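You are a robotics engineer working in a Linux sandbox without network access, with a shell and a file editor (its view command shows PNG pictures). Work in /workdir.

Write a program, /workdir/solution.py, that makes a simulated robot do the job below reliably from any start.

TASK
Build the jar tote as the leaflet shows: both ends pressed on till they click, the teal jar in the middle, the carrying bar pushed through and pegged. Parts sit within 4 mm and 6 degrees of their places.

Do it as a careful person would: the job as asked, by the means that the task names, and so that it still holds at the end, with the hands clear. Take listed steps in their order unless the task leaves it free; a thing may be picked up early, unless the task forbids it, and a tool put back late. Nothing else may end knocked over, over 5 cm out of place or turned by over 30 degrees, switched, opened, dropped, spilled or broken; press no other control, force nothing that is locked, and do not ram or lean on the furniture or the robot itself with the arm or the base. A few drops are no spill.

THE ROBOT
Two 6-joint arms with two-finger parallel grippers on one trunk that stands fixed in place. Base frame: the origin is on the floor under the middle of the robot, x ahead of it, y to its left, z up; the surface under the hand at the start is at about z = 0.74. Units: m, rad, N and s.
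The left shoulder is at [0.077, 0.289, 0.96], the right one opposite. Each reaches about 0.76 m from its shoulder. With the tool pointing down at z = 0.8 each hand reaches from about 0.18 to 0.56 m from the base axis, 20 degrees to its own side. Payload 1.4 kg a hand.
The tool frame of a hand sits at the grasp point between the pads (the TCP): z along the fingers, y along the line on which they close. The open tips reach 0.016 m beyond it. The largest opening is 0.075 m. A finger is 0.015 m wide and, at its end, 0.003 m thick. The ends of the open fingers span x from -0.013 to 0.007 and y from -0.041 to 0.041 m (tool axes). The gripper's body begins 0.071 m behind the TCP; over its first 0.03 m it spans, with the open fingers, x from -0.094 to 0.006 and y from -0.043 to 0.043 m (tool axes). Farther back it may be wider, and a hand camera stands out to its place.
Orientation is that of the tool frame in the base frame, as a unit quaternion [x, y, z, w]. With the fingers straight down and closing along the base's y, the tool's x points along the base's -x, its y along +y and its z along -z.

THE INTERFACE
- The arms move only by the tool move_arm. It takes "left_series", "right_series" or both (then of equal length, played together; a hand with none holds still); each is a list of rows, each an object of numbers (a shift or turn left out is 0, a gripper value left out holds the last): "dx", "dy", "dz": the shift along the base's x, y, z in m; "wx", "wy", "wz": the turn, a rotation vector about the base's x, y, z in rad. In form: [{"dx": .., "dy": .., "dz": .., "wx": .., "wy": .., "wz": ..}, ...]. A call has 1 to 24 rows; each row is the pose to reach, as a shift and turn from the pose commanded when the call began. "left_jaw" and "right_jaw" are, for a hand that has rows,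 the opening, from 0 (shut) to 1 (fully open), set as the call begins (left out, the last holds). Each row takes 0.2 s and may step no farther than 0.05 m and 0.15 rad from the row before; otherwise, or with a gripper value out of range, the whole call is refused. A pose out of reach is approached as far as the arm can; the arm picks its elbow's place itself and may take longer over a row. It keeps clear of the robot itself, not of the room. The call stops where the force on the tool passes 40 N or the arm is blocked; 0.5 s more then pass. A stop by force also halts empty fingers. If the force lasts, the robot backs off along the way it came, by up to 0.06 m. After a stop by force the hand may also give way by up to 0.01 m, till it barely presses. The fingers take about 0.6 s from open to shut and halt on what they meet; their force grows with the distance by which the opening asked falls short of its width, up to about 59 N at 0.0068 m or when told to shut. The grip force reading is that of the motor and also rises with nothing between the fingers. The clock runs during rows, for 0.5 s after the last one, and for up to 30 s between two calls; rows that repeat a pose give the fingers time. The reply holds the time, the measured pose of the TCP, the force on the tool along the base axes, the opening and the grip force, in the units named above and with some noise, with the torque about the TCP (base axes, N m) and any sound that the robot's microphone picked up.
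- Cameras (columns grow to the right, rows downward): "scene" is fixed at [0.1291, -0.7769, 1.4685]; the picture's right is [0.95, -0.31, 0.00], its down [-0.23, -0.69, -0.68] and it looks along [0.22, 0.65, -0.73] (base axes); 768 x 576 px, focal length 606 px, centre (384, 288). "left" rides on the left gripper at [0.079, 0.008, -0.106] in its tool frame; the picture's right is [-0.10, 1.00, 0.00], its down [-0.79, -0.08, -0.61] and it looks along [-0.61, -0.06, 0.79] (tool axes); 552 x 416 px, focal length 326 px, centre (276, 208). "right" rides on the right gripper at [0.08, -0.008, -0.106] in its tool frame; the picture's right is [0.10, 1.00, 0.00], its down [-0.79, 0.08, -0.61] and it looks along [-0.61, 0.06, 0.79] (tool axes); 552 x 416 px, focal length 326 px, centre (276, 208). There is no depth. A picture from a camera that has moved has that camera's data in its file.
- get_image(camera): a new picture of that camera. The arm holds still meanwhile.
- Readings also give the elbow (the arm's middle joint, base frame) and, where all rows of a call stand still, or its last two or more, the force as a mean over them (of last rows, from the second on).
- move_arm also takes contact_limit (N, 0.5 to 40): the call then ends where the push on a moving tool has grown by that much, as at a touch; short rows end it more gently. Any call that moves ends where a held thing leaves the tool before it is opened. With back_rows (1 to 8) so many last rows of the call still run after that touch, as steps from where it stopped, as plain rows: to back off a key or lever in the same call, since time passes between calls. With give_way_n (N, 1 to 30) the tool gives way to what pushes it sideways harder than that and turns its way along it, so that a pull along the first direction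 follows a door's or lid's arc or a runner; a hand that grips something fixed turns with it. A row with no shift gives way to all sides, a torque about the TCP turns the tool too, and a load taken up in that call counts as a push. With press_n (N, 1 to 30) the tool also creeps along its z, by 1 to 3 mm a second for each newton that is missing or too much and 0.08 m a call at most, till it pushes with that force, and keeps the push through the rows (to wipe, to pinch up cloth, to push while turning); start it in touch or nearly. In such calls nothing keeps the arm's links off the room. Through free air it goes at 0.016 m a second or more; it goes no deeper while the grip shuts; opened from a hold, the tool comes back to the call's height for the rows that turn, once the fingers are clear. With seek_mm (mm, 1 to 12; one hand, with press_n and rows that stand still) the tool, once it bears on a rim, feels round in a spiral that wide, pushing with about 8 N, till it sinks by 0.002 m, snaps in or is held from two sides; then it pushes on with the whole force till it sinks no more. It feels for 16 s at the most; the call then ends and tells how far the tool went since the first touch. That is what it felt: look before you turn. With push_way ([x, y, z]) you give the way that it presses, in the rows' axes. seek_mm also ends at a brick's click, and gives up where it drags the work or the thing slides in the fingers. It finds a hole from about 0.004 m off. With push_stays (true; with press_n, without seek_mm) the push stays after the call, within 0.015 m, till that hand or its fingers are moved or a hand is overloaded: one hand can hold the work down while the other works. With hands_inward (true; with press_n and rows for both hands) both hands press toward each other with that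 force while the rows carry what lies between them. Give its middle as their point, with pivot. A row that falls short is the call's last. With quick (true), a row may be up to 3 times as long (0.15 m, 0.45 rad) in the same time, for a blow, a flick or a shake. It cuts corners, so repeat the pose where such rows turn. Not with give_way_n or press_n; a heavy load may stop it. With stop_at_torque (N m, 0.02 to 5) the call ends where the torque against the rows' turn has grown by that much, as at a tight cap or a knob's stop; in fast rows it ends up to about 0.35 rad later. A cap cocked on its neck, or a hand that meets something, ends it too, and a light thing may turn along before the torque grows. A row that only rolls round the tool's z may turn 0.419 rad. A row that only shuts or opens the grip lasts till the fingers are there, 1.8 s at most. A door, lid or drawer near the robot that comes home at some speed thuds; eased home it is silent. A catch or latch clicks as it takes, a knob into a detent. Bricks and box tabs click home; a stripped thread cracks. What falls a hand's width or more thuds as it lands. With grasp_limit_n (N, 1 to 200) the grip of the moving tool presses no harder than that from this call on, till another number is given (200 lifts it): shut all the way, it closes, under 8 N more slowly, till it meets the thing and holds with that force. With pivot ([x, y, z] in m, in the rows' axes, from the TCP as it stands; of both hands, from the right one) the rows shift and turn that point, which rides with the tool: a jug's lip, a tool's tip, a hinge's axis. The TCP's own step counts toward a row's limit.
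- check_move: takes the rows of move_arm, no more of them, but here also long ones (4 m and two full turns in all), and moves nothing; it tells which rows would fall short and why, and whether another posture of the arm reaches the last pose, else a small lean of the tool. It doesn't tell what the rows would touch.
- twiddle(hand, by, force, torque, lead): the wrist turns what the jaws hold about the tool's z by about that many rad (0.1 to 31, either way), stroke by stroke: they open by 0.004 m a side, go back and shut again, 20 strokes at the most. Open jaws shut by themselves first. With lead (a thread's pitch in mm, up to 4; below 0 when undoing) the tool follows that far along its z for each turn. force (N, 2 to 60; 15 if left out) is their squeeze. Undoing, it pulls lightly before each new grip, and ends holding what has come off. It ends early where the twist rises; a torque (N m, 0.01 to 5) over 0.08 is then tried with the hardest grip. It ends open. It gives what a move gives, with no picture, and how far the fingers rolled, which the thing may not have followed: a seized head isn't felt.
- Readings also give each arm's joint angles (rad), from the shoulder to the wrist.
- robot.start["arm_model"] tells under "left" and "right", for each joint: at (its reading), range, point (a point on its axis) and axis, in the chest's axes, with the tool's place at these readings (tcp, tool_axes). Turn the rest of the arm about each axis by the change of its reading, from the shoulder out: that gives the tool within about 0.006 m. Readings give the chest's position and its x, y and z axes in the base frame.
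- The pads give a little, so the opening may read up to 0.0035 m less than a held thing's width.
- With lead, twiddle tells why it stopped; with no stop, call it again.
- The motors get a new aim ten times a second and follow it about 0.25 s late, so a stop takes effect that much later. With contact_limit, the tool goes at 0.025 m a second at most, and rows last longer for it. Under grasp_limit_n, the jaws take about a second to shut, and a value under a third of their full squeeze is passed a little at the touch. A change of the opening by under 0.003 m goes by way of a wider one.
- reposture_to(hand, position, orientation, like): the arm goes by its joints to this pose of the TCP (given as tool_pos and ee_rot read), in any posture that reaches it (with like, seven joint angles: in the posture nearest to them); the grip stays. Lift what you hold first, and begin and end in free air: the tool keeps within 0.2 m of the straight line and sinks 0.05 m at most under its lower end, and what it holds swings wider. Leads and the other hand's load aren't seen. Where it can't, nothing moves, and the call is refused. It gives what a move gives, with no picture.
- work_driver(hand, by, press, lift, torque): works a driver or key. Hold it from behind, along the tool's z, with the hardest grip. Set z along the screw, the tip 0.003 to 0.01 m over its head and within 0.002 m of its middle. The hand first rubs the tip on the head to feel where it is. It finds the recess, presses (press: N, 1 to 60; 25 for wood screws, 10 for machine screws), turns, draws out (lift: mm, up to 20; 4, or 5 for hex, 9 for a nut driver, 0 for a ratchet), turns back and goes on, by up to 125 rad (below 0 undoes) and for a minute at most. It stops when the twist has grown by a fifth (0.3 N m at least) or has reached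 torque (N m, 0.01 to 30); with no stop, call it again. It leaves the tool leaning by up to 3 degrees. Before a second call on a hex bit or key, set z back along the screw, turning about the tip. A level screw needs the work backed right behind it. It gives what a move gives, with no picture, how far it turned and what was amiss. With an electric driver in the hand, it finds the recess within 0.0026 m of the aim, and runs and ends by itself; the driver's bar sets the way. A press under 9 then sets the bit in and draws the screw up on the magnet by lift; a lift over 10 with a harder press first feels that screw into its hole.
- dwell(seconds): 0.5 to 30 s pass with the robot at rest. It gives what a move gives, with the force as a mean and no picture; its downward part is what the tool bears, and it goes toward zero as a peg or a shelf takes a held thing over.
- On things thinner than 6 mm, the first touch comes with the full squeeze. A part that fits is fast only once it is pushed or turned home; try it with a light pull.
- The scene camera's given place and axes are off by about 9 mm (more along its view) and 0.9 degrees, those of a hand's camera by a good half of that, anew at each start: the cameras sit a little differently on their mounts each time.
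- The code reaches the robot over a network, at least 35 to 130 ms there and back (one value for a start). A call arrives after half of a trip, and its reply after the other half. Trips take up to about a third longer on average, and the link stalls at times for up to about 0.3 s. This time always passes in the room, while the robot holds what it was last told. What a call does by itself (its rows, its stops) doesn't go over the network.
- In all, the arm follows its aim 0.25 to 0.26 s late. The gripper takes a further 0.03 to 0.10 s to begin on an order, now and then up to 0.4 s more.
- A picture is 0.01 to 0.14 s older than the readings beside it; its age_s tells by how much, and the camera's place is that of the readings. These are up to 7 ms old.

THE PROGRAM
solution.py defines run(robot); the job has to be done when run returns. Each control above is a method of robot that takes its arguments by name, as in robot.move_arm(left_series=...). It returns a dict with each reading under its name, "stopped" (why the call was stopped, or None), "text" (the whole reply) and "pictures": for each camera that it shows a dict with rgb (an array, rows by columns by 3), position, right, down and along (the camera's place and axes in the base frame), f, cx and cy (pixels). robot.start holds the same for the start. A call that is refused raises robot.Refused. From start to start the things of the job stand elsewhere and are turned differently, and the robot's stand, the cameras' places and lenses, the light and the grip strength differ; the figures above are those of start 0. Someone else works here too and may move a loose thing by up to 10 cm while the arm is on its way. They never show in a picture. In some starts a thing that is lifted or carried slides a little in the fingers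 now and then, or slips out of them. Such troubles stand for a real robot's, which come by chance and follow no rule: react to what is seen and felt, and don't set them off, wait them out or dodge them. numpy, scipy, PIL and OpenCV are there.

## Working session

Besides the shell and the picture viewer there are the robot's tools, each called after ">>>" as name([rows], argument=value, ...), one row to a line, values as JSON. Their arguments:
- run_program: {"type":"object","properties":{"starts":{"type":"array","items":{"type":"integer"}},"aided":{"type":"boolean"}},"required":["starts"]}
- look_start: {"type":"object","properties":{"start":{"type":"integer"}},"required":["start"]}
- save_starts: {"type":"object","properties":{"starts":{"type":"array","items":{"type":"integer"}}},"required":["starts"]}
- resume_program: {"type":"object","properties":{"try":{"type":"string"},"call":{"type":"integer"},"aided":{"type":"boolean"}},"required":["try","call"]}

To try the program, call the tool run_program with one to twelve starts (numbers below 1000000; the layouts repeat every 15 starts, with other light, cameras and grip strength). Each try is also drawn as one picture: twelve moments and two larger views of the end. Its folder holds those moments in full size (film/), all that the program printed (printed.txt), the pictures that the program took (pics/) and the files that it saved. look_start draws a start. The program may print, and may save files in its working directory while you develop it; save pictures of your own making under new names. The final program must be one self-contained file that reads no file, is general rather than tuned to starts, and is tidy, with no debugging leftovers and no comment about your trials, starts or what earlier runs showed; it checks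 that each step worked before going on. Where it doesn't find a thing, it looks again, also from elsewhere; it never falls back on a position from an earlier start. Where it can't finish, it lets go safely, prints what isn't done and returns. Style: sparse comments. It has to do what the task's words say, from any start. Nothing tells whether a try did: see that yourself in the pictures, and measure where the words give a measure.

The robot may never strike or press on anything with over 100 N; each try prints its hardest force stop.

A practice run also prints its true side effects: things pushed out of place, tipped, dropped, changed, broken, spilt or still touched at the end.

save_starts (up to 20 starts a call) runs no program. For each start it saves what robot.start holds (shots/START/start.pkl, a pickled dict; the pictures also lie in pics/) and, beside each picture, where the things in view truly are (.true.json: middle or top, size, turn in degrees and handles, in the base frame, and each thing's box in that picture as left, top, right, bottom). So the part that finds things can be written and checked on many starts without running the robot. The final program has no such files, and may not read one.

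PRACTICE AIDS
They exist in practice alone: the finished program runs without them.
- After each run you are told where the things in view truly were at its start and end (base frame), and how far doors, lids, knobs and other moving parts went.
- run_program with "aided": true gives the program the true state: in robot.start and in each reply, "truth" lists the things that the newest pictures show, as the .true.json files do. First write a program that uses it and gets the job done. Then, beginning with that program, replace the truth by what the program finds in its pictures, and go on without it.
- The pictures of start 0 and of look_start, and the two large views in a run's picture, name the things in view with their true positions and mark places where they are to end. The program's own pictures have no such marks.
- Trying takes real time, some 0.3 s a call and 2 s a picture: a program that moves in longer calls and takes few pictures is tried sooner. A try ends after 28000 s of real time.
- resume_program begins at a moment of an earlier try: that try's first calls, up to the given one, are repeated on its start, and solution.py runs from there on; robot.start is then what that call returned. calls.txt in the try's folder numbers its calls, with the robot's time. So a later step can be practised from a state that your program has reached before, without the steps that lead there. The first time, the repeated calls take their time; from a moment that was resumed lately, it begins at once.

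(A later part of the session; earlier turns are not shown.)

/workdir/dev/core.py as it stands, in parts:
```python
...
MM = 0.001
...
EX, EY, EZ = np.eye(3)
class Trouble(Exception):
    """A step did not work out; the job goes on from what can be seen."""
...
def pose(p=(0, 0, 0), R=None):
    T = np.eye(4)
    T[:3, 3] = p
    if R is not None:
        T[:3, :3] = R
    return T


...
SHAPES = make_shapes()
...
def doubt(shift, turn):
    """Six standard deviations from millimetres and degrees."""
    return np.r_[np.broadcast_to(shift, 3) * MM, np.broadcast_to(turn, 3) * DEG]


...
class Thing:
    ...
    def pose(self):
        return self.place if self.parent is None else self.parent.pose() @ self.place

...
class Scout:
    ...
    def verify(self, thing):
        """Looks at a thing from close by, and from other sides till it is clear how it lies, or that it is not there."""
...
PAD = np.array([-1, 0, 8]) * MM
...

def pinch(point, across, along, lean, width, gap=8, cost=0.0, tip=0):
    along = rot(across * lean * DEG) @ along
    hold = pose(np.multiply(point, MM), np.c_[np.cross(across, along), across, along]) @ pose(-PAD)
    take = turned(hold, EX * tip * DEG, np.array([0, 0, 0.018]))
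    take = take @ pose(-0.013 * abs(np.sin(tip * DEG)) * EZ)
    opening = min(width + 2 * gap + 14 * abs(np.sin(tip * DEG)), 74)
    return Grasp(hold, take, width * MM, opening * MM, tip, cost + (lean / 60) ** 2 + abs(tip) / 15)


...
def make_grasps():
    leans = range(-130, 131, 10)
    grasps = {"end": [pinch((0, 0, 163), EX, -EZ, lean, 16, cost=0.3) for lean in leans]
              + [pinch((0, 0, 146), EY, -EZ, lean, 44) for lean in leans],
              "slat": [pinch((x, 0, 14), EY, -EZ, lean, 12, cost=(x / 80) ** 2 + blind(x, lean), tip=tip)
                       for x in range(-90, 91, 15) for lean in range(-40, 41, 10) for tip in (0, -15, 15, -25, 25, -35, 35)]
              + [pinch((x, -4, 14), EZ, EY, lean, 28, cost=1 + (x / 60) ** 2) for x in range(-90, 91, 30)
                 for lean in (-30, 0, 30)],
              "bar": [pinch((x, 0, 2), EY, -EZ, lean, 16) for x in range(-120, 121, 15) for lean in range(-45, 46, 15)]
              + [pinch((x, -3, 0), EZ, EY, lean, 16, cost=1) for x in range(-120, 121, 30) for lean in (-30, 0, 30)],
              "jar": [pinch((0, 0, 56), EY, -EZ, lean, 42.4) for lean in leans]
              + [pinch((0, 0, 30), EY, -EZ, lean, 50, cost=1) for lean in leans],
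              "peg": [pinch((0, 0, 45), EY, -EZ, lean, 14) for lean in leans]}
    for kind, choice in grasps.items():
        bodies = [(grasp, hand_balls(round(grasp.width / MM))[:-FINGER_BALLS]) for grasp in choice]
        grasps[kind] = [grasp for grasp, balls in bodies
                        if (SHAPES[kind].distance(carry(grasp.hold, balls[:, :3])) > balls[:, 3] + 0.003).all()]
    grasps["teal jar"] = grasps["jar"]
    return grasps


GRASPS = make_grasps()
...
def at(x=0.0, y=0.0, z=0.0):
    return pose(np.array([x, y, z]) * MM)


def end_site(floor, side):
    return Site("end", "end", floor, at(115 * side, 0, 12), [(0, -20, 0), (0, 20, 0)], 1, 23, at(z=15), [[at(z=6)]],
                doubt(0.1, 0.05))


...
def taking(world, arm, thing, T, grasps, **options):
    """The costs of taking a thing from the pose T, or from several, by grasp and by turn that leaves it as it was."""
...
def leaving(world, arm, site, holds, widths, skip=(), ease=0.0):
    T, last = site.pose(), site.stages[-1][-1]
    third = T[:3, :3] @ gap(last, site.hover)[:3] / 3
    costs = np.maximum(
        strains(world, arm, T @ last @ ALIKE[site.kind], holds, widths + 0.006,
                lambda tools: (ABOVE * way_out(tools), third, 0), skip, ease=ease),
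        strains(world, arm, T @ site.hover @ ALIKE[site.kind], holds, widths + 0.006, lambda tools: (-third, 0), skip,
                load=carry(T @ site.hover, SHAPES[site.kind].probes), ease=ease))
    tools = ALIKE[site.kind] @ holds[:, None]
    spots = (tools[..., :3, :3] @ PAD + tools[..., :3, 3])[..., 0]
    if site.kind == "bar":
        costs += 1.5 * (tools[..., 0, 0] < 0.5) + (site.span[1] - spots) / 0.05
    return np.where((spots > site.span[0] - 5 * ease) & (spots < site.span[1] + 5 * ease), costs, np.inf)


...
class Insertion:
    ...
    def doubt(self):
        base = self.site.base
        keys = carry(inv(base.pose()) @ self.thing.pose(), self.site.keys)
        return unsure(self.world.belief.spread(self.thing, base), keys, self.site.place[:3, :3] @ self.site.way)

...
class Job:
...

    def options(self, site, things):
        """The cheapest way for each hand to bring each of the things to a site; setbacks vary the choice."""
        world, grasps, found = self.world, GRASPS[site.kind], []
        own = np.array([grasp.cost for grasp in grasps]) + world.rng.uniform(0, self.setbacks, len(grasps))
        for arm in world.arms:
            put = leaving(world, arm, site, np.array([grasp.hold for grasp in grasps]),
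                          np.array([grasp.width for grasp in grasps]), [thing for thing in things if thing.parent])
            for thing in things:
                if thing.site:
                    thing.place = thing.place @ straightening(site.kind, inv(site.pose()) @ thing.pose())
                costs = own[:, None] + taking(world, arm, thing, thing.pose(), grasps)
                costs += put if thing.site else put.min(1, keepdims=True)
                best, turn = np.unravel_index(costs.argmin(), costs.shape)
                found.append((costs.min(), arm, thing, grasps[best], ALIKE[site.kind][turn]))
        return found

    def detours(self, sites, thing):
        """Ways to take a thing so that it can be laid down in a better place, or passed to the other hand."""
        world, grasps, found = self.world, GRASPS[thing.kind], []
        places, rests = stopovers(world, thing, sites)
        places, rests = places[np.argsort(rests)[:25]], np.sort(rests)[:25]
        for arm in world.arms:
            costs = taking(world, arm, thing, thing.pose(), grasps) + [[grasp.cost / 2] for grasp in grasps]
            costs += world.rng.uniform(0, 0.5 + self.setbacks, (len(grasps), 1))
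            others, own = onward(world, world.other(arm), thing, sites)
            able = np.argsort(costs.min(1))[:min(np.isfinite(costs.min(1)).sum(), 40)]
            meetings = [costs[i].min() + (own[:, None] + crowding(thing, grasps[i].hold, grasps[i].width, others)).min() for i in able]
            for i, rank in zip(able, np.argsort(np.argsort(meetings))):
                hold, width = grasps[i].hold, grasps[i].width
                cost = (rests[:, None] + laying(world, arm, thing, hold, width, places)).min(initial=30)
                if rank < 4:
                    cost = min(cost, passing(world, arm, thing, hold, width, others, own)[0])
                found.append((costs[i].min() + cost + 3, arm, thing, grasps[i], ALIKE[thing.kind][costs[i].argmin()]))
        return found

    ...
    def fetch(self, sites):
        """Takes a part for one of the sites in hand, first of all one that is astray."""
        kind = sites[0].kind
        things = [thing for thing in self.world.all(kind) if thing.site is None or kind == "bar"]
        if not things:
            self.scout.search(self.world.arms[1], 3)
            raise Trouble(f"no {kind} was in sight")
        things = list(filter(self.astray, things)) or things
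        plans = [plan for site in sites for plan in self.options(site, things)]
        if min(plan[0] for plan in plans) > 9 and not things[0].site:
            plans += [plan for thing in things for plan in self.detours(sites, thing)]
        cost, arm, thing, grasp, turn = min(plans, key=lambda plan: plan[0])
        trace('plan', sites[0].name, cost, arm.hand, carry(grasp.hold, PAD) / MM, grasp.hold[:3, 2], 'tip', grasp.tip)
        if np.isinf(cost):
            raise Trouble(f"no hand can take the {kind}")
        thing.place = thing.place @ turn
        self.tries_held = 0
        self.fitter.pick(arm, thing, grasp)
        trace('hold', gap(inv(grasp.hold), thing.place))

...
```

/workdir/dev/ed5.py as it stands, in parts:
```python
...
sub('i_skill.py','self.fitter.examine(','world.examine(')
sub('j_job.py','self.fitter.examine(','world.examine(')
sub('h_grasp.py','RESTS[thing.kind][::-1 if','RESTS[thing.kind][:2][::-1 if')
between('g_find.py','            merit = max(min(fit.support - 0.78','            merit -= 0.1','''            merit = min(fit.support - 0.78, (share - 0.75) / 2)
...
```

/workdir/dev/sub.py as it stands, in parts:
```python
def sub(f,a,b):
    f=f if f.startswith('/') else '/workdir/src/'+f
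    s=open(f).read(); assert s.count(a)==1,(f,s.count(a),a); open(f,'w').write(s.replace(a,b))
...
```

```bash
cd /workdir/dev; cat > ed6.py <<'EOF'
from sub import *
sub('h_grasp.py','def pinch(point, across, along, lean, width, gap=8, cost=0.0, tip=0):','def pinch(point, across, along, lean, width, cost=0.0, tip=0, short=0):')
sub('h_grasp.py','across, along]) @ pose(-PAD)','across, along]) @ pose(-PAD - short * MM * EZ)')
sub('h_grasp.py','min(width + 2 * gap + 14','min(width + 16 + 14')
sub('h_grasp.py','cost + (lean / 60) ** 2 + abs(tip) / 15)','cost + (lean / 60) ** 2 + abs(tip) / 15 + short / 8)')
sub('h_grasp.py','''    leans = range(-130, 131, 10)
''','''    leans = range(-130, 131, 10)
    sideways = [lean for lean in leans if abs(lean) > 40]
''')
sub('h_grasp.py','''              + [pinch((0, 0, 146), EY, -EZ, lean, 44) for lean in leans],
''','''              + [pinch((0, 0, 146), EY, -EZ, lean, 44) for lean in leans]
              + [pinch((0, 0, z), EY, -EZ, lean, 44, short=4) for z in (133, 146, 157) for lean in sideways[::2]]
              + [pinch((0, y, z), EX, -EY, lean, 16, cost=1.5) for y, z in ((48, 8), (25, 90), (14, 130))
                 for lean in (-40, -20, 0, 20, 40)],
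''')
sub('h_grasp.py','''"peg": [pinch((0, 0, 45), EY, -EZ, lean, 14) for lean in leans]}''','''"peg": [pinch((0, 0, 45), EY, -EZ, lean, 14) for lean in leans]
              + [pinch((0, 0, 45), EY, -EZ, lean, 14, short=4) for lean in sideways]}''')
sub('h_grasp.py','''[[at(z=6)]],
                doubt(0.1, 0.05))''','''[[at(z=6)]],
                doubt(0.1, 0.05), span=(125, 171))''')
sub('h_grasp.py','''    spots = (tools[..., :3, :3] @ PAD + tools[..., :3, 3])[..., 0]
''','''    spots = (tools[..., :3, :3] @ PAD + tools[..., :3, 3])[..., SHAPES[site.kind].high.argmax()]
''')
sub('j_job.py','costs = own[:, None] + taking(world, arm, thing, thing.pose(), grasps)','costs = own[:, None] + taking(world, arm, thing, thing.pose(), grasps, ease=self.ease())')
sub('j_job.py','costs = taking(world, arm, thing, thing.pose(), grasps) + [[grasp.cost / 2]','costs = taking(world, arm, thing, thing.pose(), grasps, ease=self.ease()) + [[grasp.cost / 2]')
sub('j_job.py','''    def options(self, site, things):''','''    def ease(self):
        """After setbacks the fingers may come nearer to other things."""
        return np.clip(self.setbacks - 1, 0, 5) * MM

    def options(self, site, things):''')
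sub('j_job.py','''        if np.isinf(cost):
            raise Trouble(f"no hand can take the {kind}")''','''        if np.isinf(cost):
            self.scout.verify(things[self.setbacks % len(things)])
            raise Trouble(f"no hand can take the {kind}")''')
EOF
python ed6.py && python build.py && . ./env.sh && python -c "
import core
print({k:len(v) for k,v in core.GRASPS.items()})"; cat env.sh; grep -n "gap=" ../src/*.py
```

```text
2505 lines
{'end': 83, 'slat': 700, 'bar': 122, 'jar': 48, 'peg': 45, 'teal jar': 48}
export OMP_NUM_THREADS=1 OPENBLAS_NUM_THREADS=1 MALLOC_MMAP_THRESHOLD_=1000000000 MALLOC_TRIM_THRESHOLD_=2000000000
export PYTHONPATH=/workdir/dev:$PYTHONPATH
```

```bash
cd /workdir/dev; cp x_main.py ../solution.py
```

```text
(no output)
```

>>> run_program(starts=[9,105,107,113,118,1,2,5,6,7], aided=true)

```text
start 9: the program ran to its end; ended at 1134 s after 530 calls; force stops 0; side effects: none; picture: runs/030_start9/film.png
truly, at the start (base frame, m): tote floor middle [0.425, -0.077, 0.751], turned -125.0 degrees; turned peg middle [0.326, -0.49, 0.766], turned 66.0 degrees; turned peg middle [0.485, -0.491, 0.766], turned -12.0 degrees; side slat middle [0.514, 0.097, 0.754], turned 3.0 degrees; side slat middle [0.595, -0.083, 0.754], turned -80.0 degrees; side slat middle [0.404, 0.278, 0.754], turned 83.0 degrees; side slat middle [0.324, 0.222, 0.754], turned -94.0 degrees; painted jar middle [0.562, -0.339, 0.77], turned 12.0 degrees; painted jar middle [0.333, -0.335, 0.77], turned 10.0 degrees; painted jar middle [0.453, -0.31, 0.77], turned 18.0 degrees; carrying bar middle [0.454, -0.244, 0.748], turned -1.0 degrees; tote end middle [0.535, 0.275, 0.833], turned -69.0 degrees; tote end middle [0.56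, 0.209, 0.833], turned -69.0 degrees; peg block middle [0.345, -0.405, 0.754], turned -90.0 degrees; small pink t-shirt middle [0.422, -0.606, 0.766]; slotted stand middle [0.547, 0.242, 0.758], turned -69.0 degrees
truly, at the end (base frame, m): tote floor middle [0.297, -0.495, 0.768], turned 118.0 degrees; turned peg middle [0.485, -0.491, 0.766], turned -12.0 degrees; side slat middle [0.288, 0.043, 0.754], turned -96.0 degrees; side slat middle [0.252, -0.519, 0.782], turned 118.0 degrees; side slat middle [0.317, -0.485, 0.835], turned -62.0 degrees; side slat middle [0.325, -0.481, 0.808], turned 118.0 degrees; painted jar middle [0.562, -0.339, 0.77], turned 12.0 degrees; painted jar middle [0.333, -0.335, 0.77], turned 10.0 degrees; painted jar middle [0.453, -0.31, 0.77], turned 18.0 degrees; carrying bar middle [0.454, -0.244, 0.748], turned -1.0 degrees; tote end middle [0.327, -0.61, 0.85], turned 117.0 degrees; tote end middle [0.22, -0.406, 0.85], turned 118.0 degrees; peg block middle [0.353, -0.404, 0.754], turned -89.0 degrees; slotted stand middle [0.547, 0.243, 0.758], turned -69.0 degrees; small pink t-shirt middle [0.439, -0.618, 0.764]
238 TROUBLE the floor is not where it was
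292 TROUBLE the upper slat cannot be seen going in
346 TROUBLE the floor is not where it was
413 TROUBLE the upper slat cannot be seen going in
424 TROUBLE the floor is not where it was
474 TROUBLE the upper slat cannot be seen going in
505 TROUBLE the upper slat cannot be seen going in
519 TROUBLE the floor is not where it was
530 UNDONE ['upper slat', 'jar', 'teal jar', 'jar', "bar's first end", 'peg', 'peg'] troubles 8 MB 231

start 105: the program ran to its end; ended at 433 s after 215 calls; force stops 0; side effects: none; picture: runs/030_start105/film.png
truly, at the start (base frame, m): tote floor middle [0.384, -0.024, 0.751], turned -91.0 degrees; turned peg middle [0.24, -0.507, 0.766], turned 113.0 degrees; turned peg middle [0.31, -0.492, 0.766], turned 152.0 degrees; side slat middle [0.481, -0.038, 0.754], turned -93.0 degrees; side slat middle [0.293, 0.004, 0.754], turned -90.0 degrees; side slat middle [0.237, 0.205, 0.754], turned -94.0 degrees; side slat middle [0.396, 0.268, 0.754], turned 96.0 degrees; painted jar middle [0.447, -0.324, 0.77], turned -41.0 degrees; painted jar middle [0.257, -0.313, 0.77], turned 3.0 degrees; painted jar middle [0.33, -0.315, 0.77], turned -101.0 degrees; carrying bar middle [0.402, -0.235, 0.748], turned -5.0 degrees; tote end middle [0.519, 0.258, 0.833], turned -99.0 degrees; tote end middle [0.508, 0.189, 0.833], turned -99.0 degrees; slotted stand middle [0.513, 0.224, 0.758], turned -99.0 degrees; peg block middle [0.295, -0.405, 0.754], turned -90.0 degrees; leaflet middle [0.713, 0.013, 0.873], turned -87.0 degrees
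truly, at the end (base frame, m): tote floor middle [0.372, -0.017, 0.751], turned -89.0 degrees; turned peg middle [0.24, -0.507, 0.766], turned 113.0 degrees; turned peg middle [0.31, -0.492, 0.766], turned 152.0 degrees; side slat middle [0.481, -0.038, 0.754], turned -93.0 degrees; side slat middle [0.329, -0.018, 0.78], turned -89.0 degrees; side slat middle [0.415, -0.017, 0.78], turned -89.0 degrees; side slat middle [0.456, 0.033, 0.754], turned 80.0 degrees; painted jar middle [0.447, -0.324, 0.77], turned -41.0 degrees; painted jar middle [0.257, -0.313, 0.77], turned 3.0 degrees; painted jar middle [0.33, -0.315, 0.77], turned -101.0 degrees; carrying bar middle [0.402, -0.235, 0.748], turned -5.0 degrees; tote end middle [0.37, 0.098, 0.838], turned -89.0 degrees; tote end middle [0.374, -0.132, 0.838], turned -89.0 degrees; peg block middle [0.295, -0.405, 0.754], turned -90.0 degrees; small pink t-shirt middle [0.372, -0.606, 0.766]; slotted stand middle [0.513, 0.224, 0.758], turned -99.0 degrees
212 TROUBLE dev drop
214 CRASH Traceback (most recent call last):
  File "solution.py", line 16, in run
    if J.advance(): break
       ~~~~~~~~~^^
  File "/workdir/dev/core.py", line 2456, in advance
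    self.take_stock()
    ~~~~~~~~~~~~~~~^^
  File "/workdir/dev/core.py", line 2439, in take_stock
    self.scout.search(self.nearest, 3)
    ~~~~~~~~~~~~~~~~~^^^^^^^^^^^^^^^^^
  File "/workdir/dev/core.py", line 1686, in search
    self.scan(camera, 1 + again)
    ~~~~~~~~~^^^^^^^^^^^^^^^^^^^
  File "/workdir/dev/core.py", line 1645, in scan
    self.discover(view, camera, kind, effort, ease)
    ~~~~~~~~~~~~~^^^^^^^^^^^^^^^^^^^^^^^^^^^^^^^^^^
  File "/workdir/dev/core.py", line 1581, in discover
    for merit, sighting, place, askew in self.candidates(view, camera, kind, effort):
                                         ~~~~~~~~~~~~~~~^^^^^^^^^^^^^^^^^^^^^^^^^^^^
  File "/workdir/dev/core.py", line 1555, in candidates
    fit = fits[askew == 1]
          ~~~~^^^^^^^^^^^^
TypeError: list indices must be integers or slices, not numpy.bool

215 UNDONE ['upper slat', 'upper slat', 'jar', 'teal jar', 'jar', "bar's first end", 'peg', 'peg'] troubles 1 MB 152

start 107: the program ran to its end; ended at 157 s after 76 calls; force stops 0; side effects: none; picture: runs/030_start107/film.png
truly, at the start (base frame, m): tote floor middle [0.411, -0.065, 0.751], turned -98.0 degrees; turned peg middle [0.264, -0.322, 0.766], turned 137.0 degrees; turned peg middle [0.299, -0.486, 0.766], turned 41.0 degrees; side slat middle [0.526, -0.049, 0.754], turned -81.0 degrees; side slat middle [0.597, -0.046, 0.754], turned -86.0 degrees; side slat middle [0.279, 0.177, 0.754], turned -92.0 degrees; side slat middle [0.421, 0.22, 0.754], turned -83.0 degrees; painted jar middle [0.506, -0.341, 0.77], turned 32.0 degrees; painted jar middle [0.321, -0.298, 0.77], turned 6.0 degrees; painted jar middle [0.421, -0.304, 0.77], turned -2.0 degrees; carrying bar middle [0.464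, -0.24, 0.748], turned 0.0 degrees; tote end middle [0.53, 0.246, 0.833], turned -72.0 degrees; tote end middle [0.552, 0.179, 0.833], turned -72.0 degrees; peg block middle [0.345, -0.405, 0.754], turned -90.0 degrees; slotted stand middle [0.541, 0.213, 0.758], turned -72.0 degrees
truly, at the end (base frame, m): tote floor middle [0.411, -0.065, 0.751], turned -98.0 degrees; turned peg middle [0.264, -0.322, 0.766], turned 137.0 degrees; turned peg middle [0.299, -0.486, 0.766], turned 41.0 degrees; side slat middle [0.526, -0.049, 0.754], turned -81.0 degrees; side slat middle [0.597, -0.046, 0.754], turned -86.0 degrees; side slat middle [0.256, 0.178, 0.746], turned -87.0 degrees; side slat middle [0.442, 0.222, 0.746], turned -82.0 degrees; painted jar middle [0.506, -0.341, 0.77], turned 32.0 degrees; painted jar middle [0.321, -0.298, 0.77], turned 6.0 degrees; painted jar middle [0.421, -0.304, 0.77], turned -2.0 degrees; carrying bar middle [0.464, -0.24, 0.748], turned 0.0 degrees; tote end middle [0.359, 0.217, 0.753], turned -171.0 degrees; tote end middle [0.395, -0.179, 0.838], turned -98.0 degrees; peg block middle [0.345, -0.405, 0.754], turned -90.0 degrees; small pink t-shirt middle [0.422, -0.606, 0.766]; slotted stand middle [0.541, 0.213, 0.758], turned -72.0 degrees
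73 TROUBLE dev drop
75 CRASH Traceback (most recent call last):
  File "solution.py", line 16, in run
    if J.advance(): break
       ~~~~~~~~~^^
  File "/workdir/dev/core.py", line 2456, in advance
    self.take_stock()
    ~~~~~~~~~~~~~~~^^
  File "/workdir/dev/core.py", line 2439, in take_stock
    self.scout.search(self.nearest, 3)
    ~~~~~~~~~~~~~~~~~^^^^^^^^^^^^^^^^^
  File "/workdir/dev/core.py", line 1686, in search
    self.scan(camera, 1 + again)
    ~~~~~~~~~^^^^^^^^^^^^^^^^^^^
  File "/workdir/dev/core.py", line 1645, in scan
    self.discover(view, camera, kind, effort, ease)
    ~~~~~~~~~~~~~^^^^^^^^^^^^^^^^^^^^^^^^^^^^^^^^^^
  File "/workdir/dev/core.py", line 1581, in discover
    for merit, sighting, place, askew in self.candidates(view, camera, kind, effort):
                                         ~~~~~~~~~~~~~~~^^^^^^^^^^^^^^^^^^^^^^^^^^^^
  File "/workdir/dev/core.py", line 1555, in candidates
    fit = fits[askew == 1]
          ~~~~^^^^^^^^^^^^
TypeError: list indices must be integers or slices, not numpy.bool

76 UNDONE ['end', 'lower slat', 'lower slat', 'upper slat', 'upper slat', 'jar', 'teal jar', 'jar',  troubles 1 MB 150

start 113: the program ran to its end; ended at 329 s after 167 calls; force stops 0; side effects: none; picture: runs/030_start113/film.png
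truly, at the start (base frame, m): tote floor middle [0.434, -0.069, 0.751], turned -87.0 degrees; turned peg middle [0.262, -0.386, 0.766], turned 23.0 degrees; turned peg middle [0.313, -0.175, 0.766], turned 57.0 degrees; side slat middle [0.542, -0.076, 0.754], turned 90.0 degrees; side slat middle [0.605, -0.067, 0.754], turned -87.0 degrees; side slat middle [0.276, 0.215, 0.754], turned -89.0 degrees; side slat middle [0.5, 0.33, 0.754], turned -177.0 degrees; painted jar middle [0.508, -0.329, 0.77], turned 102.0 degrees; painted jar middle [0.285, -0.311, 0.77], turned -35.0 degrees; painted jar middle [0.37, -0.313, 0.77], turned -27.0 degrees; carrying bar middle [0.45, -0.245, 0.748], turned 0.0 degrees; tote end middle [0.531, 0.201, 0.833], turned -106.0 degrees; tote end middle [0.512, 0.134, 0.833], turned -106.0 degrees; slotted stand middle [0.521, 0.168, 0.758], turned -106.0 degrees; peg block middle [0.345, -0.405, 0.754], turned -90.0 degrees
truly, at the end (base frame, m): tote floor middle [0.434, -0.069, 0.751], turned -87.0 degrees; turned peg middle [0.262, -0.386, 0.766], turned 23.0 degrees; turned peg middle [0.313, -0.175, 0.766], turned 57.0 degrees; side slat middle [0.525, -0.074, 0.754], turned 91.0 degrees; side slat middle [0.605, -0.067, 0.754], turned -87.0 degrees; side slat middle [0.477, -0.067, 0.78], turned -87.0 degrees; side slat middle [0.39, -0.072, 0.78], turned 93.0 degrees; painted jar middle [0.508, -0.329, 0.77], turned 102.0 degrees; painted jar middle [0.285, -0.311, 0.77], turned -35.0 degrees; painted jar middle [0.37, -0.313, 0.77], turned -27.0 degrees; carrying bar middle [0.45, -0.245, 0.748], turned 0.0 degrees; tote end middle [0.428, 0.046, 0.838], turned -87.0 degrees; tote end middle [0.439, -0.184, 0.838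], turned -87.0 degrees; peg block middle [0.345, -0.405, 0.754], turned -90.0 degrees; small pink t-shirt middle [0.422, -0.606, 0.766]; slotted stand middle [0.52, 0.166, 0.758], turned -106.0 degrees
163 TROUBLE dev drop
166 CRASH Traceback (most recent call last):
  File "solution.py", line 16, in run
    if J.advance(): break
       ~~~~~~~~~^^
  File "/workdir/dev/core.py", line 2456, in advance
    self.take_stock()
    ~~~~~~~~~~~~~~~^^
  File "/workdir/dev/core.py", line 2439, in take_stock
    self.scout.search(self.nearest, 3)
    ~~~~~~~~~~~~~~~~~^^^^^^^^^^^^^^^^^
  File "/workdir/dev/core.py", line 1686, in search
    self.scan(camera, 1 + again)
    ~~~~~~~~~^^^^^^^^^^^^^^^^^^^
  File "/workdir/dev/core.py", line 1645, in scan
    self.discover(view, camera, kind, effort, ease)
    ~~~~~~~~~~~~~^^^^^^^^^^^^^^^^^^^^^^^^^^^^^^^^^^
  File "/workdir/dev/core.py", line 1581, in discover
    for merit, sighting, place, askew in self.candidates(view, camera, kind, effort):
                                         ~~~~~~~~~~~~~~~^^^^^^^^^^^^^^^^^^^^^^^^^^^^
  File "/workdir/dev/core.py", line 1555, in candidates
    fit = fits[askew == 1]
          ~~~~^^^^^^^^^^^^
TypeError: list indices must be integers or slices, not numpy.bool

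167 UNDONE ['upper slat', 'upper slat', 'jar', 'teal jar', 'jar', "bar's first end", 'peg', 'peg'] troubles 1 MB 148

start 118: the program ran to its end; ended at 521 s after 265 calls; force stops 0; side effects: none; picture: runs/030_start118/film.png
truly, at the start (base frame, m): tote floor middle [0.414, -0.052, 0.751], turned -96.0 degrees; turned peg middle [0.318, -0.104, 0.766], turned 61.0 degrees; turned peg middle [0.269, -0.244, 0.766], turned -54.0 degrees; side slat middle [0.512, -0.026, 0.754], turned 93.0 degrees; side slat middle [0.594, 0.042, 0.754], turned -80.0 degrees; side slat middle [0.311, 0.169, 0.754], turned 93.0 degrees; side slat middle [0.367, 0.233, 0.754], turned -85.0 degrees; painted jar middle [0.524, -0.309, 0.77], turned 27.0 degrees; painted jar middle [0.32, -0.307, 0.77], turned 12.0 degrees; painted jar middle [0.417, -0.315, 0.77], turned 2.0 degrees; carrying bar middle [0.461, -0.239, 0.748], turned -4.0 degrees; tote end middle [0.48, 0.252, 0.833], turned -96.0 degrees; tote end middle [0.473, 0.182, 0.833], turned -96.0 degrees; slotted stand middle [0.477, 0.217, 0.758], turned -96.0 degrees; peg block middle [0.345, -0.405, 0.754], turned -90.0 degrees
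truly, at the end (base frame, m): tote floor middle [0.414, -0.052, 0.751], turned -96.0 degrees; turned peg middle [0.318, -0.104, 0.766], turned 61.0 degrees; turned peg middle [0.269, -0.244, 0.766], turned -54.0 degrees; side slat middle [0.457, -0.056, 0.78], turned 85.0 degrees; side slat middle [0.457, -0.056, 0.808], turned -96.0 degrees; side slat middle [0.371, -0.048, 0.78], turned 84.0 degrees; side slat middle [0.371, -0.047, 0.808], turned -96.0 degrees; painted jar middle [0.421, 0.015, 0.782], turned -171.0 degrees; painted jar middle [0.414, -0.052, 0.782], turned 4.0 degrees; painted jar middle [0.444, -0.396, 0.77], turned 7.0 degrees; carrying bar middle [0.461, -0.239, 0.748], turned -4.0 degrees; tote end middle [0.425, 0.062, 0.838], turned -96.0 degrees; tote end middle [0.403, -0.166, 0.838], turned -96.0 degrees; peg block middle [0.345, -0.405, 0.754], turned -90.0 degrees; slotted stand middle [0.476, 0.214, 0.758], turned -96.0 degrees; small pink t-shirt middle [0.422, -0.606, 0.766]
261 TROUBLE the jar is not where it was
263 CRASH Traceback (most recent call last):
  File "solution.py", line 16, in run
    if J.advance(): break
       ~~~~~~~~~^^
  File "/workdir/dev/core.py", line 2456, in advance
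    self.take_stock()
    ~~~~~~~~~~~~~~~^^
  File "/workdir/dev/core.py", line 2439, in take_stock
    self.scout.search(self.nearest, 3)
    ~~~~~~~~~~~~~~~~~^^^^^^^^^^^^^^^^^
  File "/workdir/dev/core.py", line 1686, in search
    self.scan(camera, 1 + again)
    ~~~~~~~~~^^^^^^^^^^^^^^^^^^^
  File "/workdir/dev/core.py", line 1645, in scan
    self.discover(view, camera, kind, effort, ease)
    ~~~~~~~~~~~~~^^^^^^^^^^^^^^^^^^^^^^^^^^^^^^^^^^
  File "/workdir/dev/core.py", line 1581, in discover
    for merit, sighting, place, askew in self.candidates(view, camera, kind, effort):
                                         ~~~~~~~~~~~~~~~^^^^^^^^^^^^^^^^^^^^^^^^^^^^
  File "/workdir/dev/core.py", line 1555, in candidates
    fit = fits[askew == 1]
          ~~~~^^^^^^^^^^^^
TypeError: list indices must be integers or slices, not numpy.bool

265 UNDONE ['jar', "bar's first end", 'peg', 'peg'] troubles 1 MB 150

start 1: the program ran to its end; ended at 895 s after 462 calls; force stops 0; side effects: none; picture: runs/030_start1/film.png
truly, at the start (base frame, m): tote floor middle [0.439, -0.076, 0.751], turned -82.0 degrees; turned peg middle [0.328, -0.275, 0.766], turned 73.0 degrees; turned peg middle [0.282, -0.466, 0.766], turned -100.0 degrees; side slat middle [0.576, -0.059, 0.754], turned -89.0 degrees; side slat middle [0.62, -0.039, 0.754], turned -92.0 degrees; side slat middle [0.294, 0.154, 0.754], turned 87.0 degrees; side slat middle [0.353, 0.271, 0.754], turned 94.0 degrees; painted jar middle [0.592, -0.336, 0.77], turned 25.0 degrees; painted jar middle [0.329, -0.33, 0.77], turned 2.0 degrees; painted jar middle [0.484, -0.337, 0.77], turned 36.0 degrees; carrying bar middle [0.463, -0.24, 0.748], turned 1.0 degrees; tote end middle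 [0.517, 0.255, 0.833], turned -53.0 degrees; tote end middle [0.559, 0.199, 0.833], turned -53.0 degrees; peg block middle [0.345, -0.405, 0.754], turned -90.0 degrees; small pink t-shirt middle [0.422, -0.606, 0.766]; slotted stand middle [0.538, 0.227, 0.758], turned -53.0 degrees
truly, at the end (base frame, m): tote floor middle [0.439, -0.075, 0.751], turned -82.0 degrees; turned peg middle [0.42, 0.055, 0.91], turned 88.0 degrees; turned peg middle [0.459, -0.204, 0.91], turned -30.0 degrees; side slat middle [0.482, -0.07, 0.78], turned -82.0 degrees; side slat middle [0.482, -0.068, 0.808], turned -82.0 degrees; side slat middle [0.397, -0.082, 0.78], turned 98.0 degrees; side slat middle [0.396, -0.082, 0.808], turned -82.0 degrees; painted jar middle [0.447, -0.141, 0.782], turned -116.0 degrees; painted jar middle [0.438, -0.075, 0.782], turned 16.0 degrees; painted jar middle [0.428, -0.007, 0.782], turned 167.0 degrees; carrying bar middle [0.439, -0.075, 0.897], turned -81.0 degrees; tote end middle [0.456, -0.189, 0.838], turned -82.0 degrees; tote end middle [0.423, 0.039, 0.838], turned -82.0 degrees; peg block middle [0.345, -0.405, 0.754], turned -90.0 degrees; small pink t-shirt middle [0.422, -0.606, 0.766]; slotted stand middle [0.537, 0.228, 0.758], turned -53.0 degrees
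462 UNDONE [] troubles 0 MB 150

start 2: the program ran to its end; ended at 69 s after 34 calls; force stops 0; side effects: none; picture: runs/030_start2/film.png
truly, at the start (base frame, m): tote floor middle [0.411, -0.065, 0.751], turned -98.0 degrees; turned peg middle [0.264, -0.322, 0.766], turned 137.0 degrees; turned peg middle [0.299, -0.486, 0.766], turned 41.0 degrees; side slat middle [0.526, -0.049, 0.754], turned -81.0 degrees; side slat middle [0.597, -0.046, 0.754], turned -86.0 degrees; side slat middle [0.279, 0.177, 0.754], turned -92.0 degrees; side slat middle [0.421, 0.22, 0.754], turned -83.0 degrees; painted jar middle [0.506, -0.341, 0.77], turned 32.0 degrees; painted jar middle [0.321, -0.298, 0.77], turned 6.0 degrees; painted jar middle [0.421, -0.304, 0.77], turned -2.0 degrees; carrying bar middle [0.464, -0.24, 0.748], turned 0.0 degrees; tote end middle [0.53, 0.246, 0.833], turned -72.0 degrees; tote end middle [0.552, 0.179, 0.833], turned -72.0 degrees; peg block middle [0.345, -0.405, 0.754], turned -90.0 degrees; slotted stand middle [0.541, 0.213, 0.758], turned -72.0 degrees; small pink t-shirt middle [0.422, -0.606, 0.766]
truly, at the end (base frame, m): tote floor middle [0.411, -0.065, 0.751], turned -98.0 degrees; turned peg middle [0.264, -0.322, 0.766], turned 137.0 degrees; turned peg middle [0.299, -0.486, 0.766], turned 41.0 degrees; side slat middle [0.526, -0.049, 0.754], turned -81.0 degrees; side slat middle [0.597, -0.046, 0.754], turned -86.0 degrees; side slat middle [0.279, 0.177, 0.754], turned -92.0 degrees; side slat middle [0.421, 0.22, 0.754], turned -83.0 degrees; painted jar middle [0.506, -0.341, 0.77], turned 32.0 degrees; painted jar middle [0.321, -0.298, 0.77], turned 6.0 degrees; painted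 jar middle [0.421, -0.304, 0.77], turned -2.0 degrees; carrying bar middle [0.464, -0.24, 0.748], turned 0.0 degrees; tote end middle [0.531, 0.244, 0.833], turned -73.0 degrees; tote end middle [0.55, 0.177, 0.833], turned -73.0 degrees; peg block middle [0.345, -0.405, 0.754], turned -90.0 degrees; small pink t-shirt middle [0.422, -0.606, 0.766]; slotted stand middle [0.541, 0.211, 0.758], turned -73.0 degrees
31 TROUBLE the end is not where it was
33 CRASH Traceback (most recent call last):
  File "solution.py", line 16, in run
    if J.advance(): break
       ~~~~~~~~~^^
  File "/workdir/dev/core.py", line 2456, in advance
    self.take_stock()
    ~~~~~~~~~~~~~~~^^
  File "/workdir/dev/core.py", line 2439, in take_stock
    self.scout.search(self.nearest, 3)
    ~~~~~~~~~~~~~~~~~^^^^^^^^^^^^^^^^^
  File "/workdir/dev/core.py", line 1686, in search
    self.scan(camera, 1 + again)
    ~~~~~~~~~^^^^^^^^^^^^^^^^^^^
  File "/workdir/dev/core.py", line 1645, in scan
    self.discover(view, camera, kind, effort, ease)
    ~~~~~~~~~~~~~^^^^^^^^^^^^^^^^^^^^^^^^^^^^^^^^^^
  File "/workdir/dev/core.py", line 1581, in discover
    for merit, sighting, place, askew in self.candidates(view, camera, kind, effort):
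                                         ~~~~~~~~~~~~~~~^^^^^^^^^^^^^^^^^^^^^^^^^^^^
  File "/workdir/dev/core.py", line 1555, in candidates
    fit = fits[askew == 1]
          ~~~~^^^^^^^^^^^^
TypeError: list indices must be integers or slices, not numpy.bool

34 UNDONE ['end', 'end', 'lower slat', 'lower slat', 'upper slat', 'upper slat', 'jar', 'teal jar',  troubles 1 MB 151

start 5: the program ran to its end; ended at 424 s after 206 calls; force stops 0; side effects: none; picture: runs/030_start5/film.png
truly, at the start (base frame, m): tote floor middle [0.443, 0.0, 0.751], turned 85.0 degrees; turned peg middle [0.26, -0.102, 0.766], turned -31.0 degrees; turned peg middle [0.326, -0.102, 0.766], turned -88.0 degrees; side slat middle [0.547, -0.019, 0.754], turned -91.0 degrees; side slat middle [0.593, 0.04, 0.754], turned -86.0 degrees; side slat middle [0.32, 0.291, 0.754], turned -90.0 degrees; side slat middle [0.354, 0.331, 0.754], turned 92.0 degrees; painted jar middle [0.517, -0.261, 0.77], turned 152.0 degrees; painted jar middle [0.317, -0.278, 0.77], turned 114.0 degrees; painted jar middle [0.43, -0.247, 0.77], turned -84.0 degrees; carrying bar middle [0.477, -0.174, 0.748], turned -2.0 degrees; tote end middle [0.503, 0.318, 0.833], turned -102.0 degrees; tote end middle [0.488, 0.25, 0.833], turned -102.0 degrees; slotted stand middle [0.496, 0.284, 0.758], turned -102.0 degrees; peg block middle [0.345, -0.355, 0.754], turned -90.0 degrees; leaflet middle [0.743, 0.004, 0.873], turned -92.0 degrees
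truly, at the end (base frame, m): tote floor middle [0.443, 0.0, 0.751], turned 85.0 degrees; turned peg middle [0.26, -0.102, 0.766], turned -31.0 degrees; side slat middle [0.401, 0.003, 0.808], turned -95.0 degrees; side slat middle [0.593, 0.04, 0.754], turned -86.0 degrees; side slat middle [0.4, 0.003, 0.78], turned 85.0 degrees; side slat middle [0.486, -0.004, 0.78], turned -95.0 degrees; tote end middle [0.433, -0.115, 0.838], turned 85.0 degrees; tote end middle [0.453, 0.114, 0.838], turned -95.0 degrees; peg block middle [0.345, -0.355, 0.754], turned -90.0 degrees; small pink t-shirt middle [0.422, -0.556, 0.766]
200 TROUBLE the slat did not stay in its place
204 CRASH Traceback (most recent call last):
  File "solution.py", line 16, in run
    if J.advance(): break
       ~~~~~~~~~^^
  File "/workdir/dev/core.py", line 2456, in advance
    self.take_stock()
    ~~~~~~~~~~~~~~~^^
  File "/workdir/dev/core.py", line 2439, in take_stock
    self.scout.search(self.nearest, 3)
    ~~~~~~~~~~~~~~~~~^^^^^^^^^^^^^^^^^
  File "/workdir/dev/core.py", line 1686, in search
    self.scan(camera, 1 + again)
    ~~~~~~~~~^^^^^^^^^^^^^^^^^^^
  File "/workdir/dev/core.py", line 1645, in scan
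    self.discover(view, camera, kind, effort, ease)
    ~~~~~~~~~~~~~^^^^^^^^^^^^^^^^^^^^^^^^^^^^^^^^^^
  File "/workdir/dev/core.py", line 1581, in discover
    for merit, sighting, place, askew in self.candidates(view, camera, kind, effort):
                                         ~~~~~~~~~~~~~~~^^^^^^^^^^^^^^^^^^^^^^^^^^^^
  File "/workdir/dev/core.py", line 1555, in candidates
    fit = fits[askew == 1]
          ~~~~^^^^^^^^^^^^
TypeError: list indices must be integers or slices, not numpy.bool

206 UNDONE ['upper slat', 'upper slat', 'jar', 'teal jar', 'jar', "bar's first end", 'peg', 'peg'] troubles 1 MB 147

start 6: the program ran to its end; ended at 836 s after 436 calls; force stops 0; side effects: none; picture: runs/030_start6/film.png
truly, at the start (base frame, m): tote floor middle [0.411, -0.039, 0.751], turned -88.0 degrees; turned peg middle [0.303, -0.434, 0.772], turned -88.0 degrees; turned peg middle [0.276, -0.116, 0.766], turned -175.0 degrees; side slat middle [0.515, -0.064, 0.754], turned -88.0 degrees; side slat middle [0.585, -0.037, 0.754], turned -94.0 degrees; side slat middle [0.292, 0.061, 0.754], turned -82.0 degrees; side slat middle [0.431, 0.275, 0.754], turned 103.0 degrees; painted jar middle [0.524, -0.344, 0.77], turned 28.0 degrees; painted jar middle [0.297, -0.328, 0.77], turned 0.0 degrees; painted jar middle [0.388, -0.311, 0.77], turned 3.0 degrees; carrying bar middle [0.436, -0.241, 0.748], turned 1.0 degrees; tote end middle [0.579, 0.259, 0.833], turned -102.0 degrees; tote end middle [0.564, 0.19, 0.833], turned -102.0 degrees; peg block middle [0.321, -0.41, 0.754], turned -103.0 degrees; slotted stand middle [0.572, 0.225, 0.758], turned -102.0 degrees
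truly, at the end (base frame, m): tote floor middle [0.41, -0.039, 0.751], turned -88.0 degrees; turned peg middle [0.416, -0.173, 0.91], turned -152.0 degrees; turned peg middle [0.404, 0.091, 0.91], turned -169.0 degrees; side slat middle [0.453, -0.037, 0.78], turned -88.0 degrees; side slat middle [0.454, -0.037, 0.808], turned -88.0 degrees; side slat middle [0.367, -0.04, 0.78], turned -88.0 degrees; side slat middle [0.367, -0.04, 0.808], turned -88.0 degrees; painted jar middle [0.408, 0.028, 0.782], turned 149.0 degrees; painted jar middle [0.41, -0.038, 0.782], turned -73.0 degrees; painted jar middle [0.411, -0.108, 0.782], turned 158.0 degrees; carrying bar middle [0.41, -0.041, 0.897], turned -88.0 degrees; tote end middle [0.406, 0.076, 0.838], turned -88.0 degrees; tote end middle [0.414, -0.154, 0.838], turned -88.0 degrees; peg block middle [0.321, -0.41, 0.754], turned -103.0 degrees; small pink t-shirt middle [0.422, -0.606, 0.766]; slotted stand middle [0.572, 0.225, 0.758], turned -102.0 degrees
436 UNDONE [] troubles 0 MB 153

start 7: the program ran to its end; ended at 830 s after 425 calls; force stops 0; side effects: none; picture: runs/030_start7/film.png
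truly, at the start (base frame, m): tote floor middle [0.368, 0.015, 0.751], turned -88.0 degrees; turned peg middle [0.39, -0.306, 0.766], turned 72.0 degrees; turned peg middle [0.213, -0.256, 0.766], turned 147.0 degrees; side slat middle [0.591, -0.016, 0.754], turned -82.0 degrees; side slat middle [0.527, 0.064, 0.754], turned -83.0 degrees; side slat middle [0.246, 0.156, 0.754], turned -94.0 degrees; side slat middle [0.305, 0.392, 0.754], turned 98.0 degrees; painted jar middle [0.535, -0.219, 0.77], turned 97.0 degrees; painted jar middle [0.28, -0.214, 0.77], turned -10.0 degrees; painted jar middle [0.444, -0.239, 0.77], turned -130.0 degrees; carrying bar middle [0.398, -0.147, 0.748], turned 0.0 degrees; tote end middle [0.427, 0.333, 0.833], turned -79.0 degrees; tote end middle [0.441, 0.264, 0.833], turned -79.0 degrees; slotted stand middle [0.434, 0.299, 0.758], turned -79.0 degrees; peg block middle [0.295, -0.305, 0.754], turned -90.0 degrees
truly, at the end (base frame, m): turned peg middle [0.372, -0.116, 0.91], turned 106.0 degrees; turned peg middle [0.365, 0.146, 0.91], turned 174.0 degrees; side slat middle [0.325, 0.015, 0.808], turned -88.0 degrees; side slat middle [0.412, 0.018, 0.808], turned -88.0 degrees; painted jar middle [0.366, 0.086, 0.782], turned -169.0 degrees; carrying bar middle [0.369, 0.015, 0.897], turned -88.0 degrees; tote end middle [0.364, 0.131, 0.838], turned 92.0 degrees; tote end middle [0.373, -0.099, 0.838], turned -88.0 degrees; small pink t-shirt middle [0.372, -0.502, 0.764]; slotted stand middle [0.434, 0.299, 0.758], turned -79.0 degrees
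425 UNDONE [] troubles 0 MB 151
```

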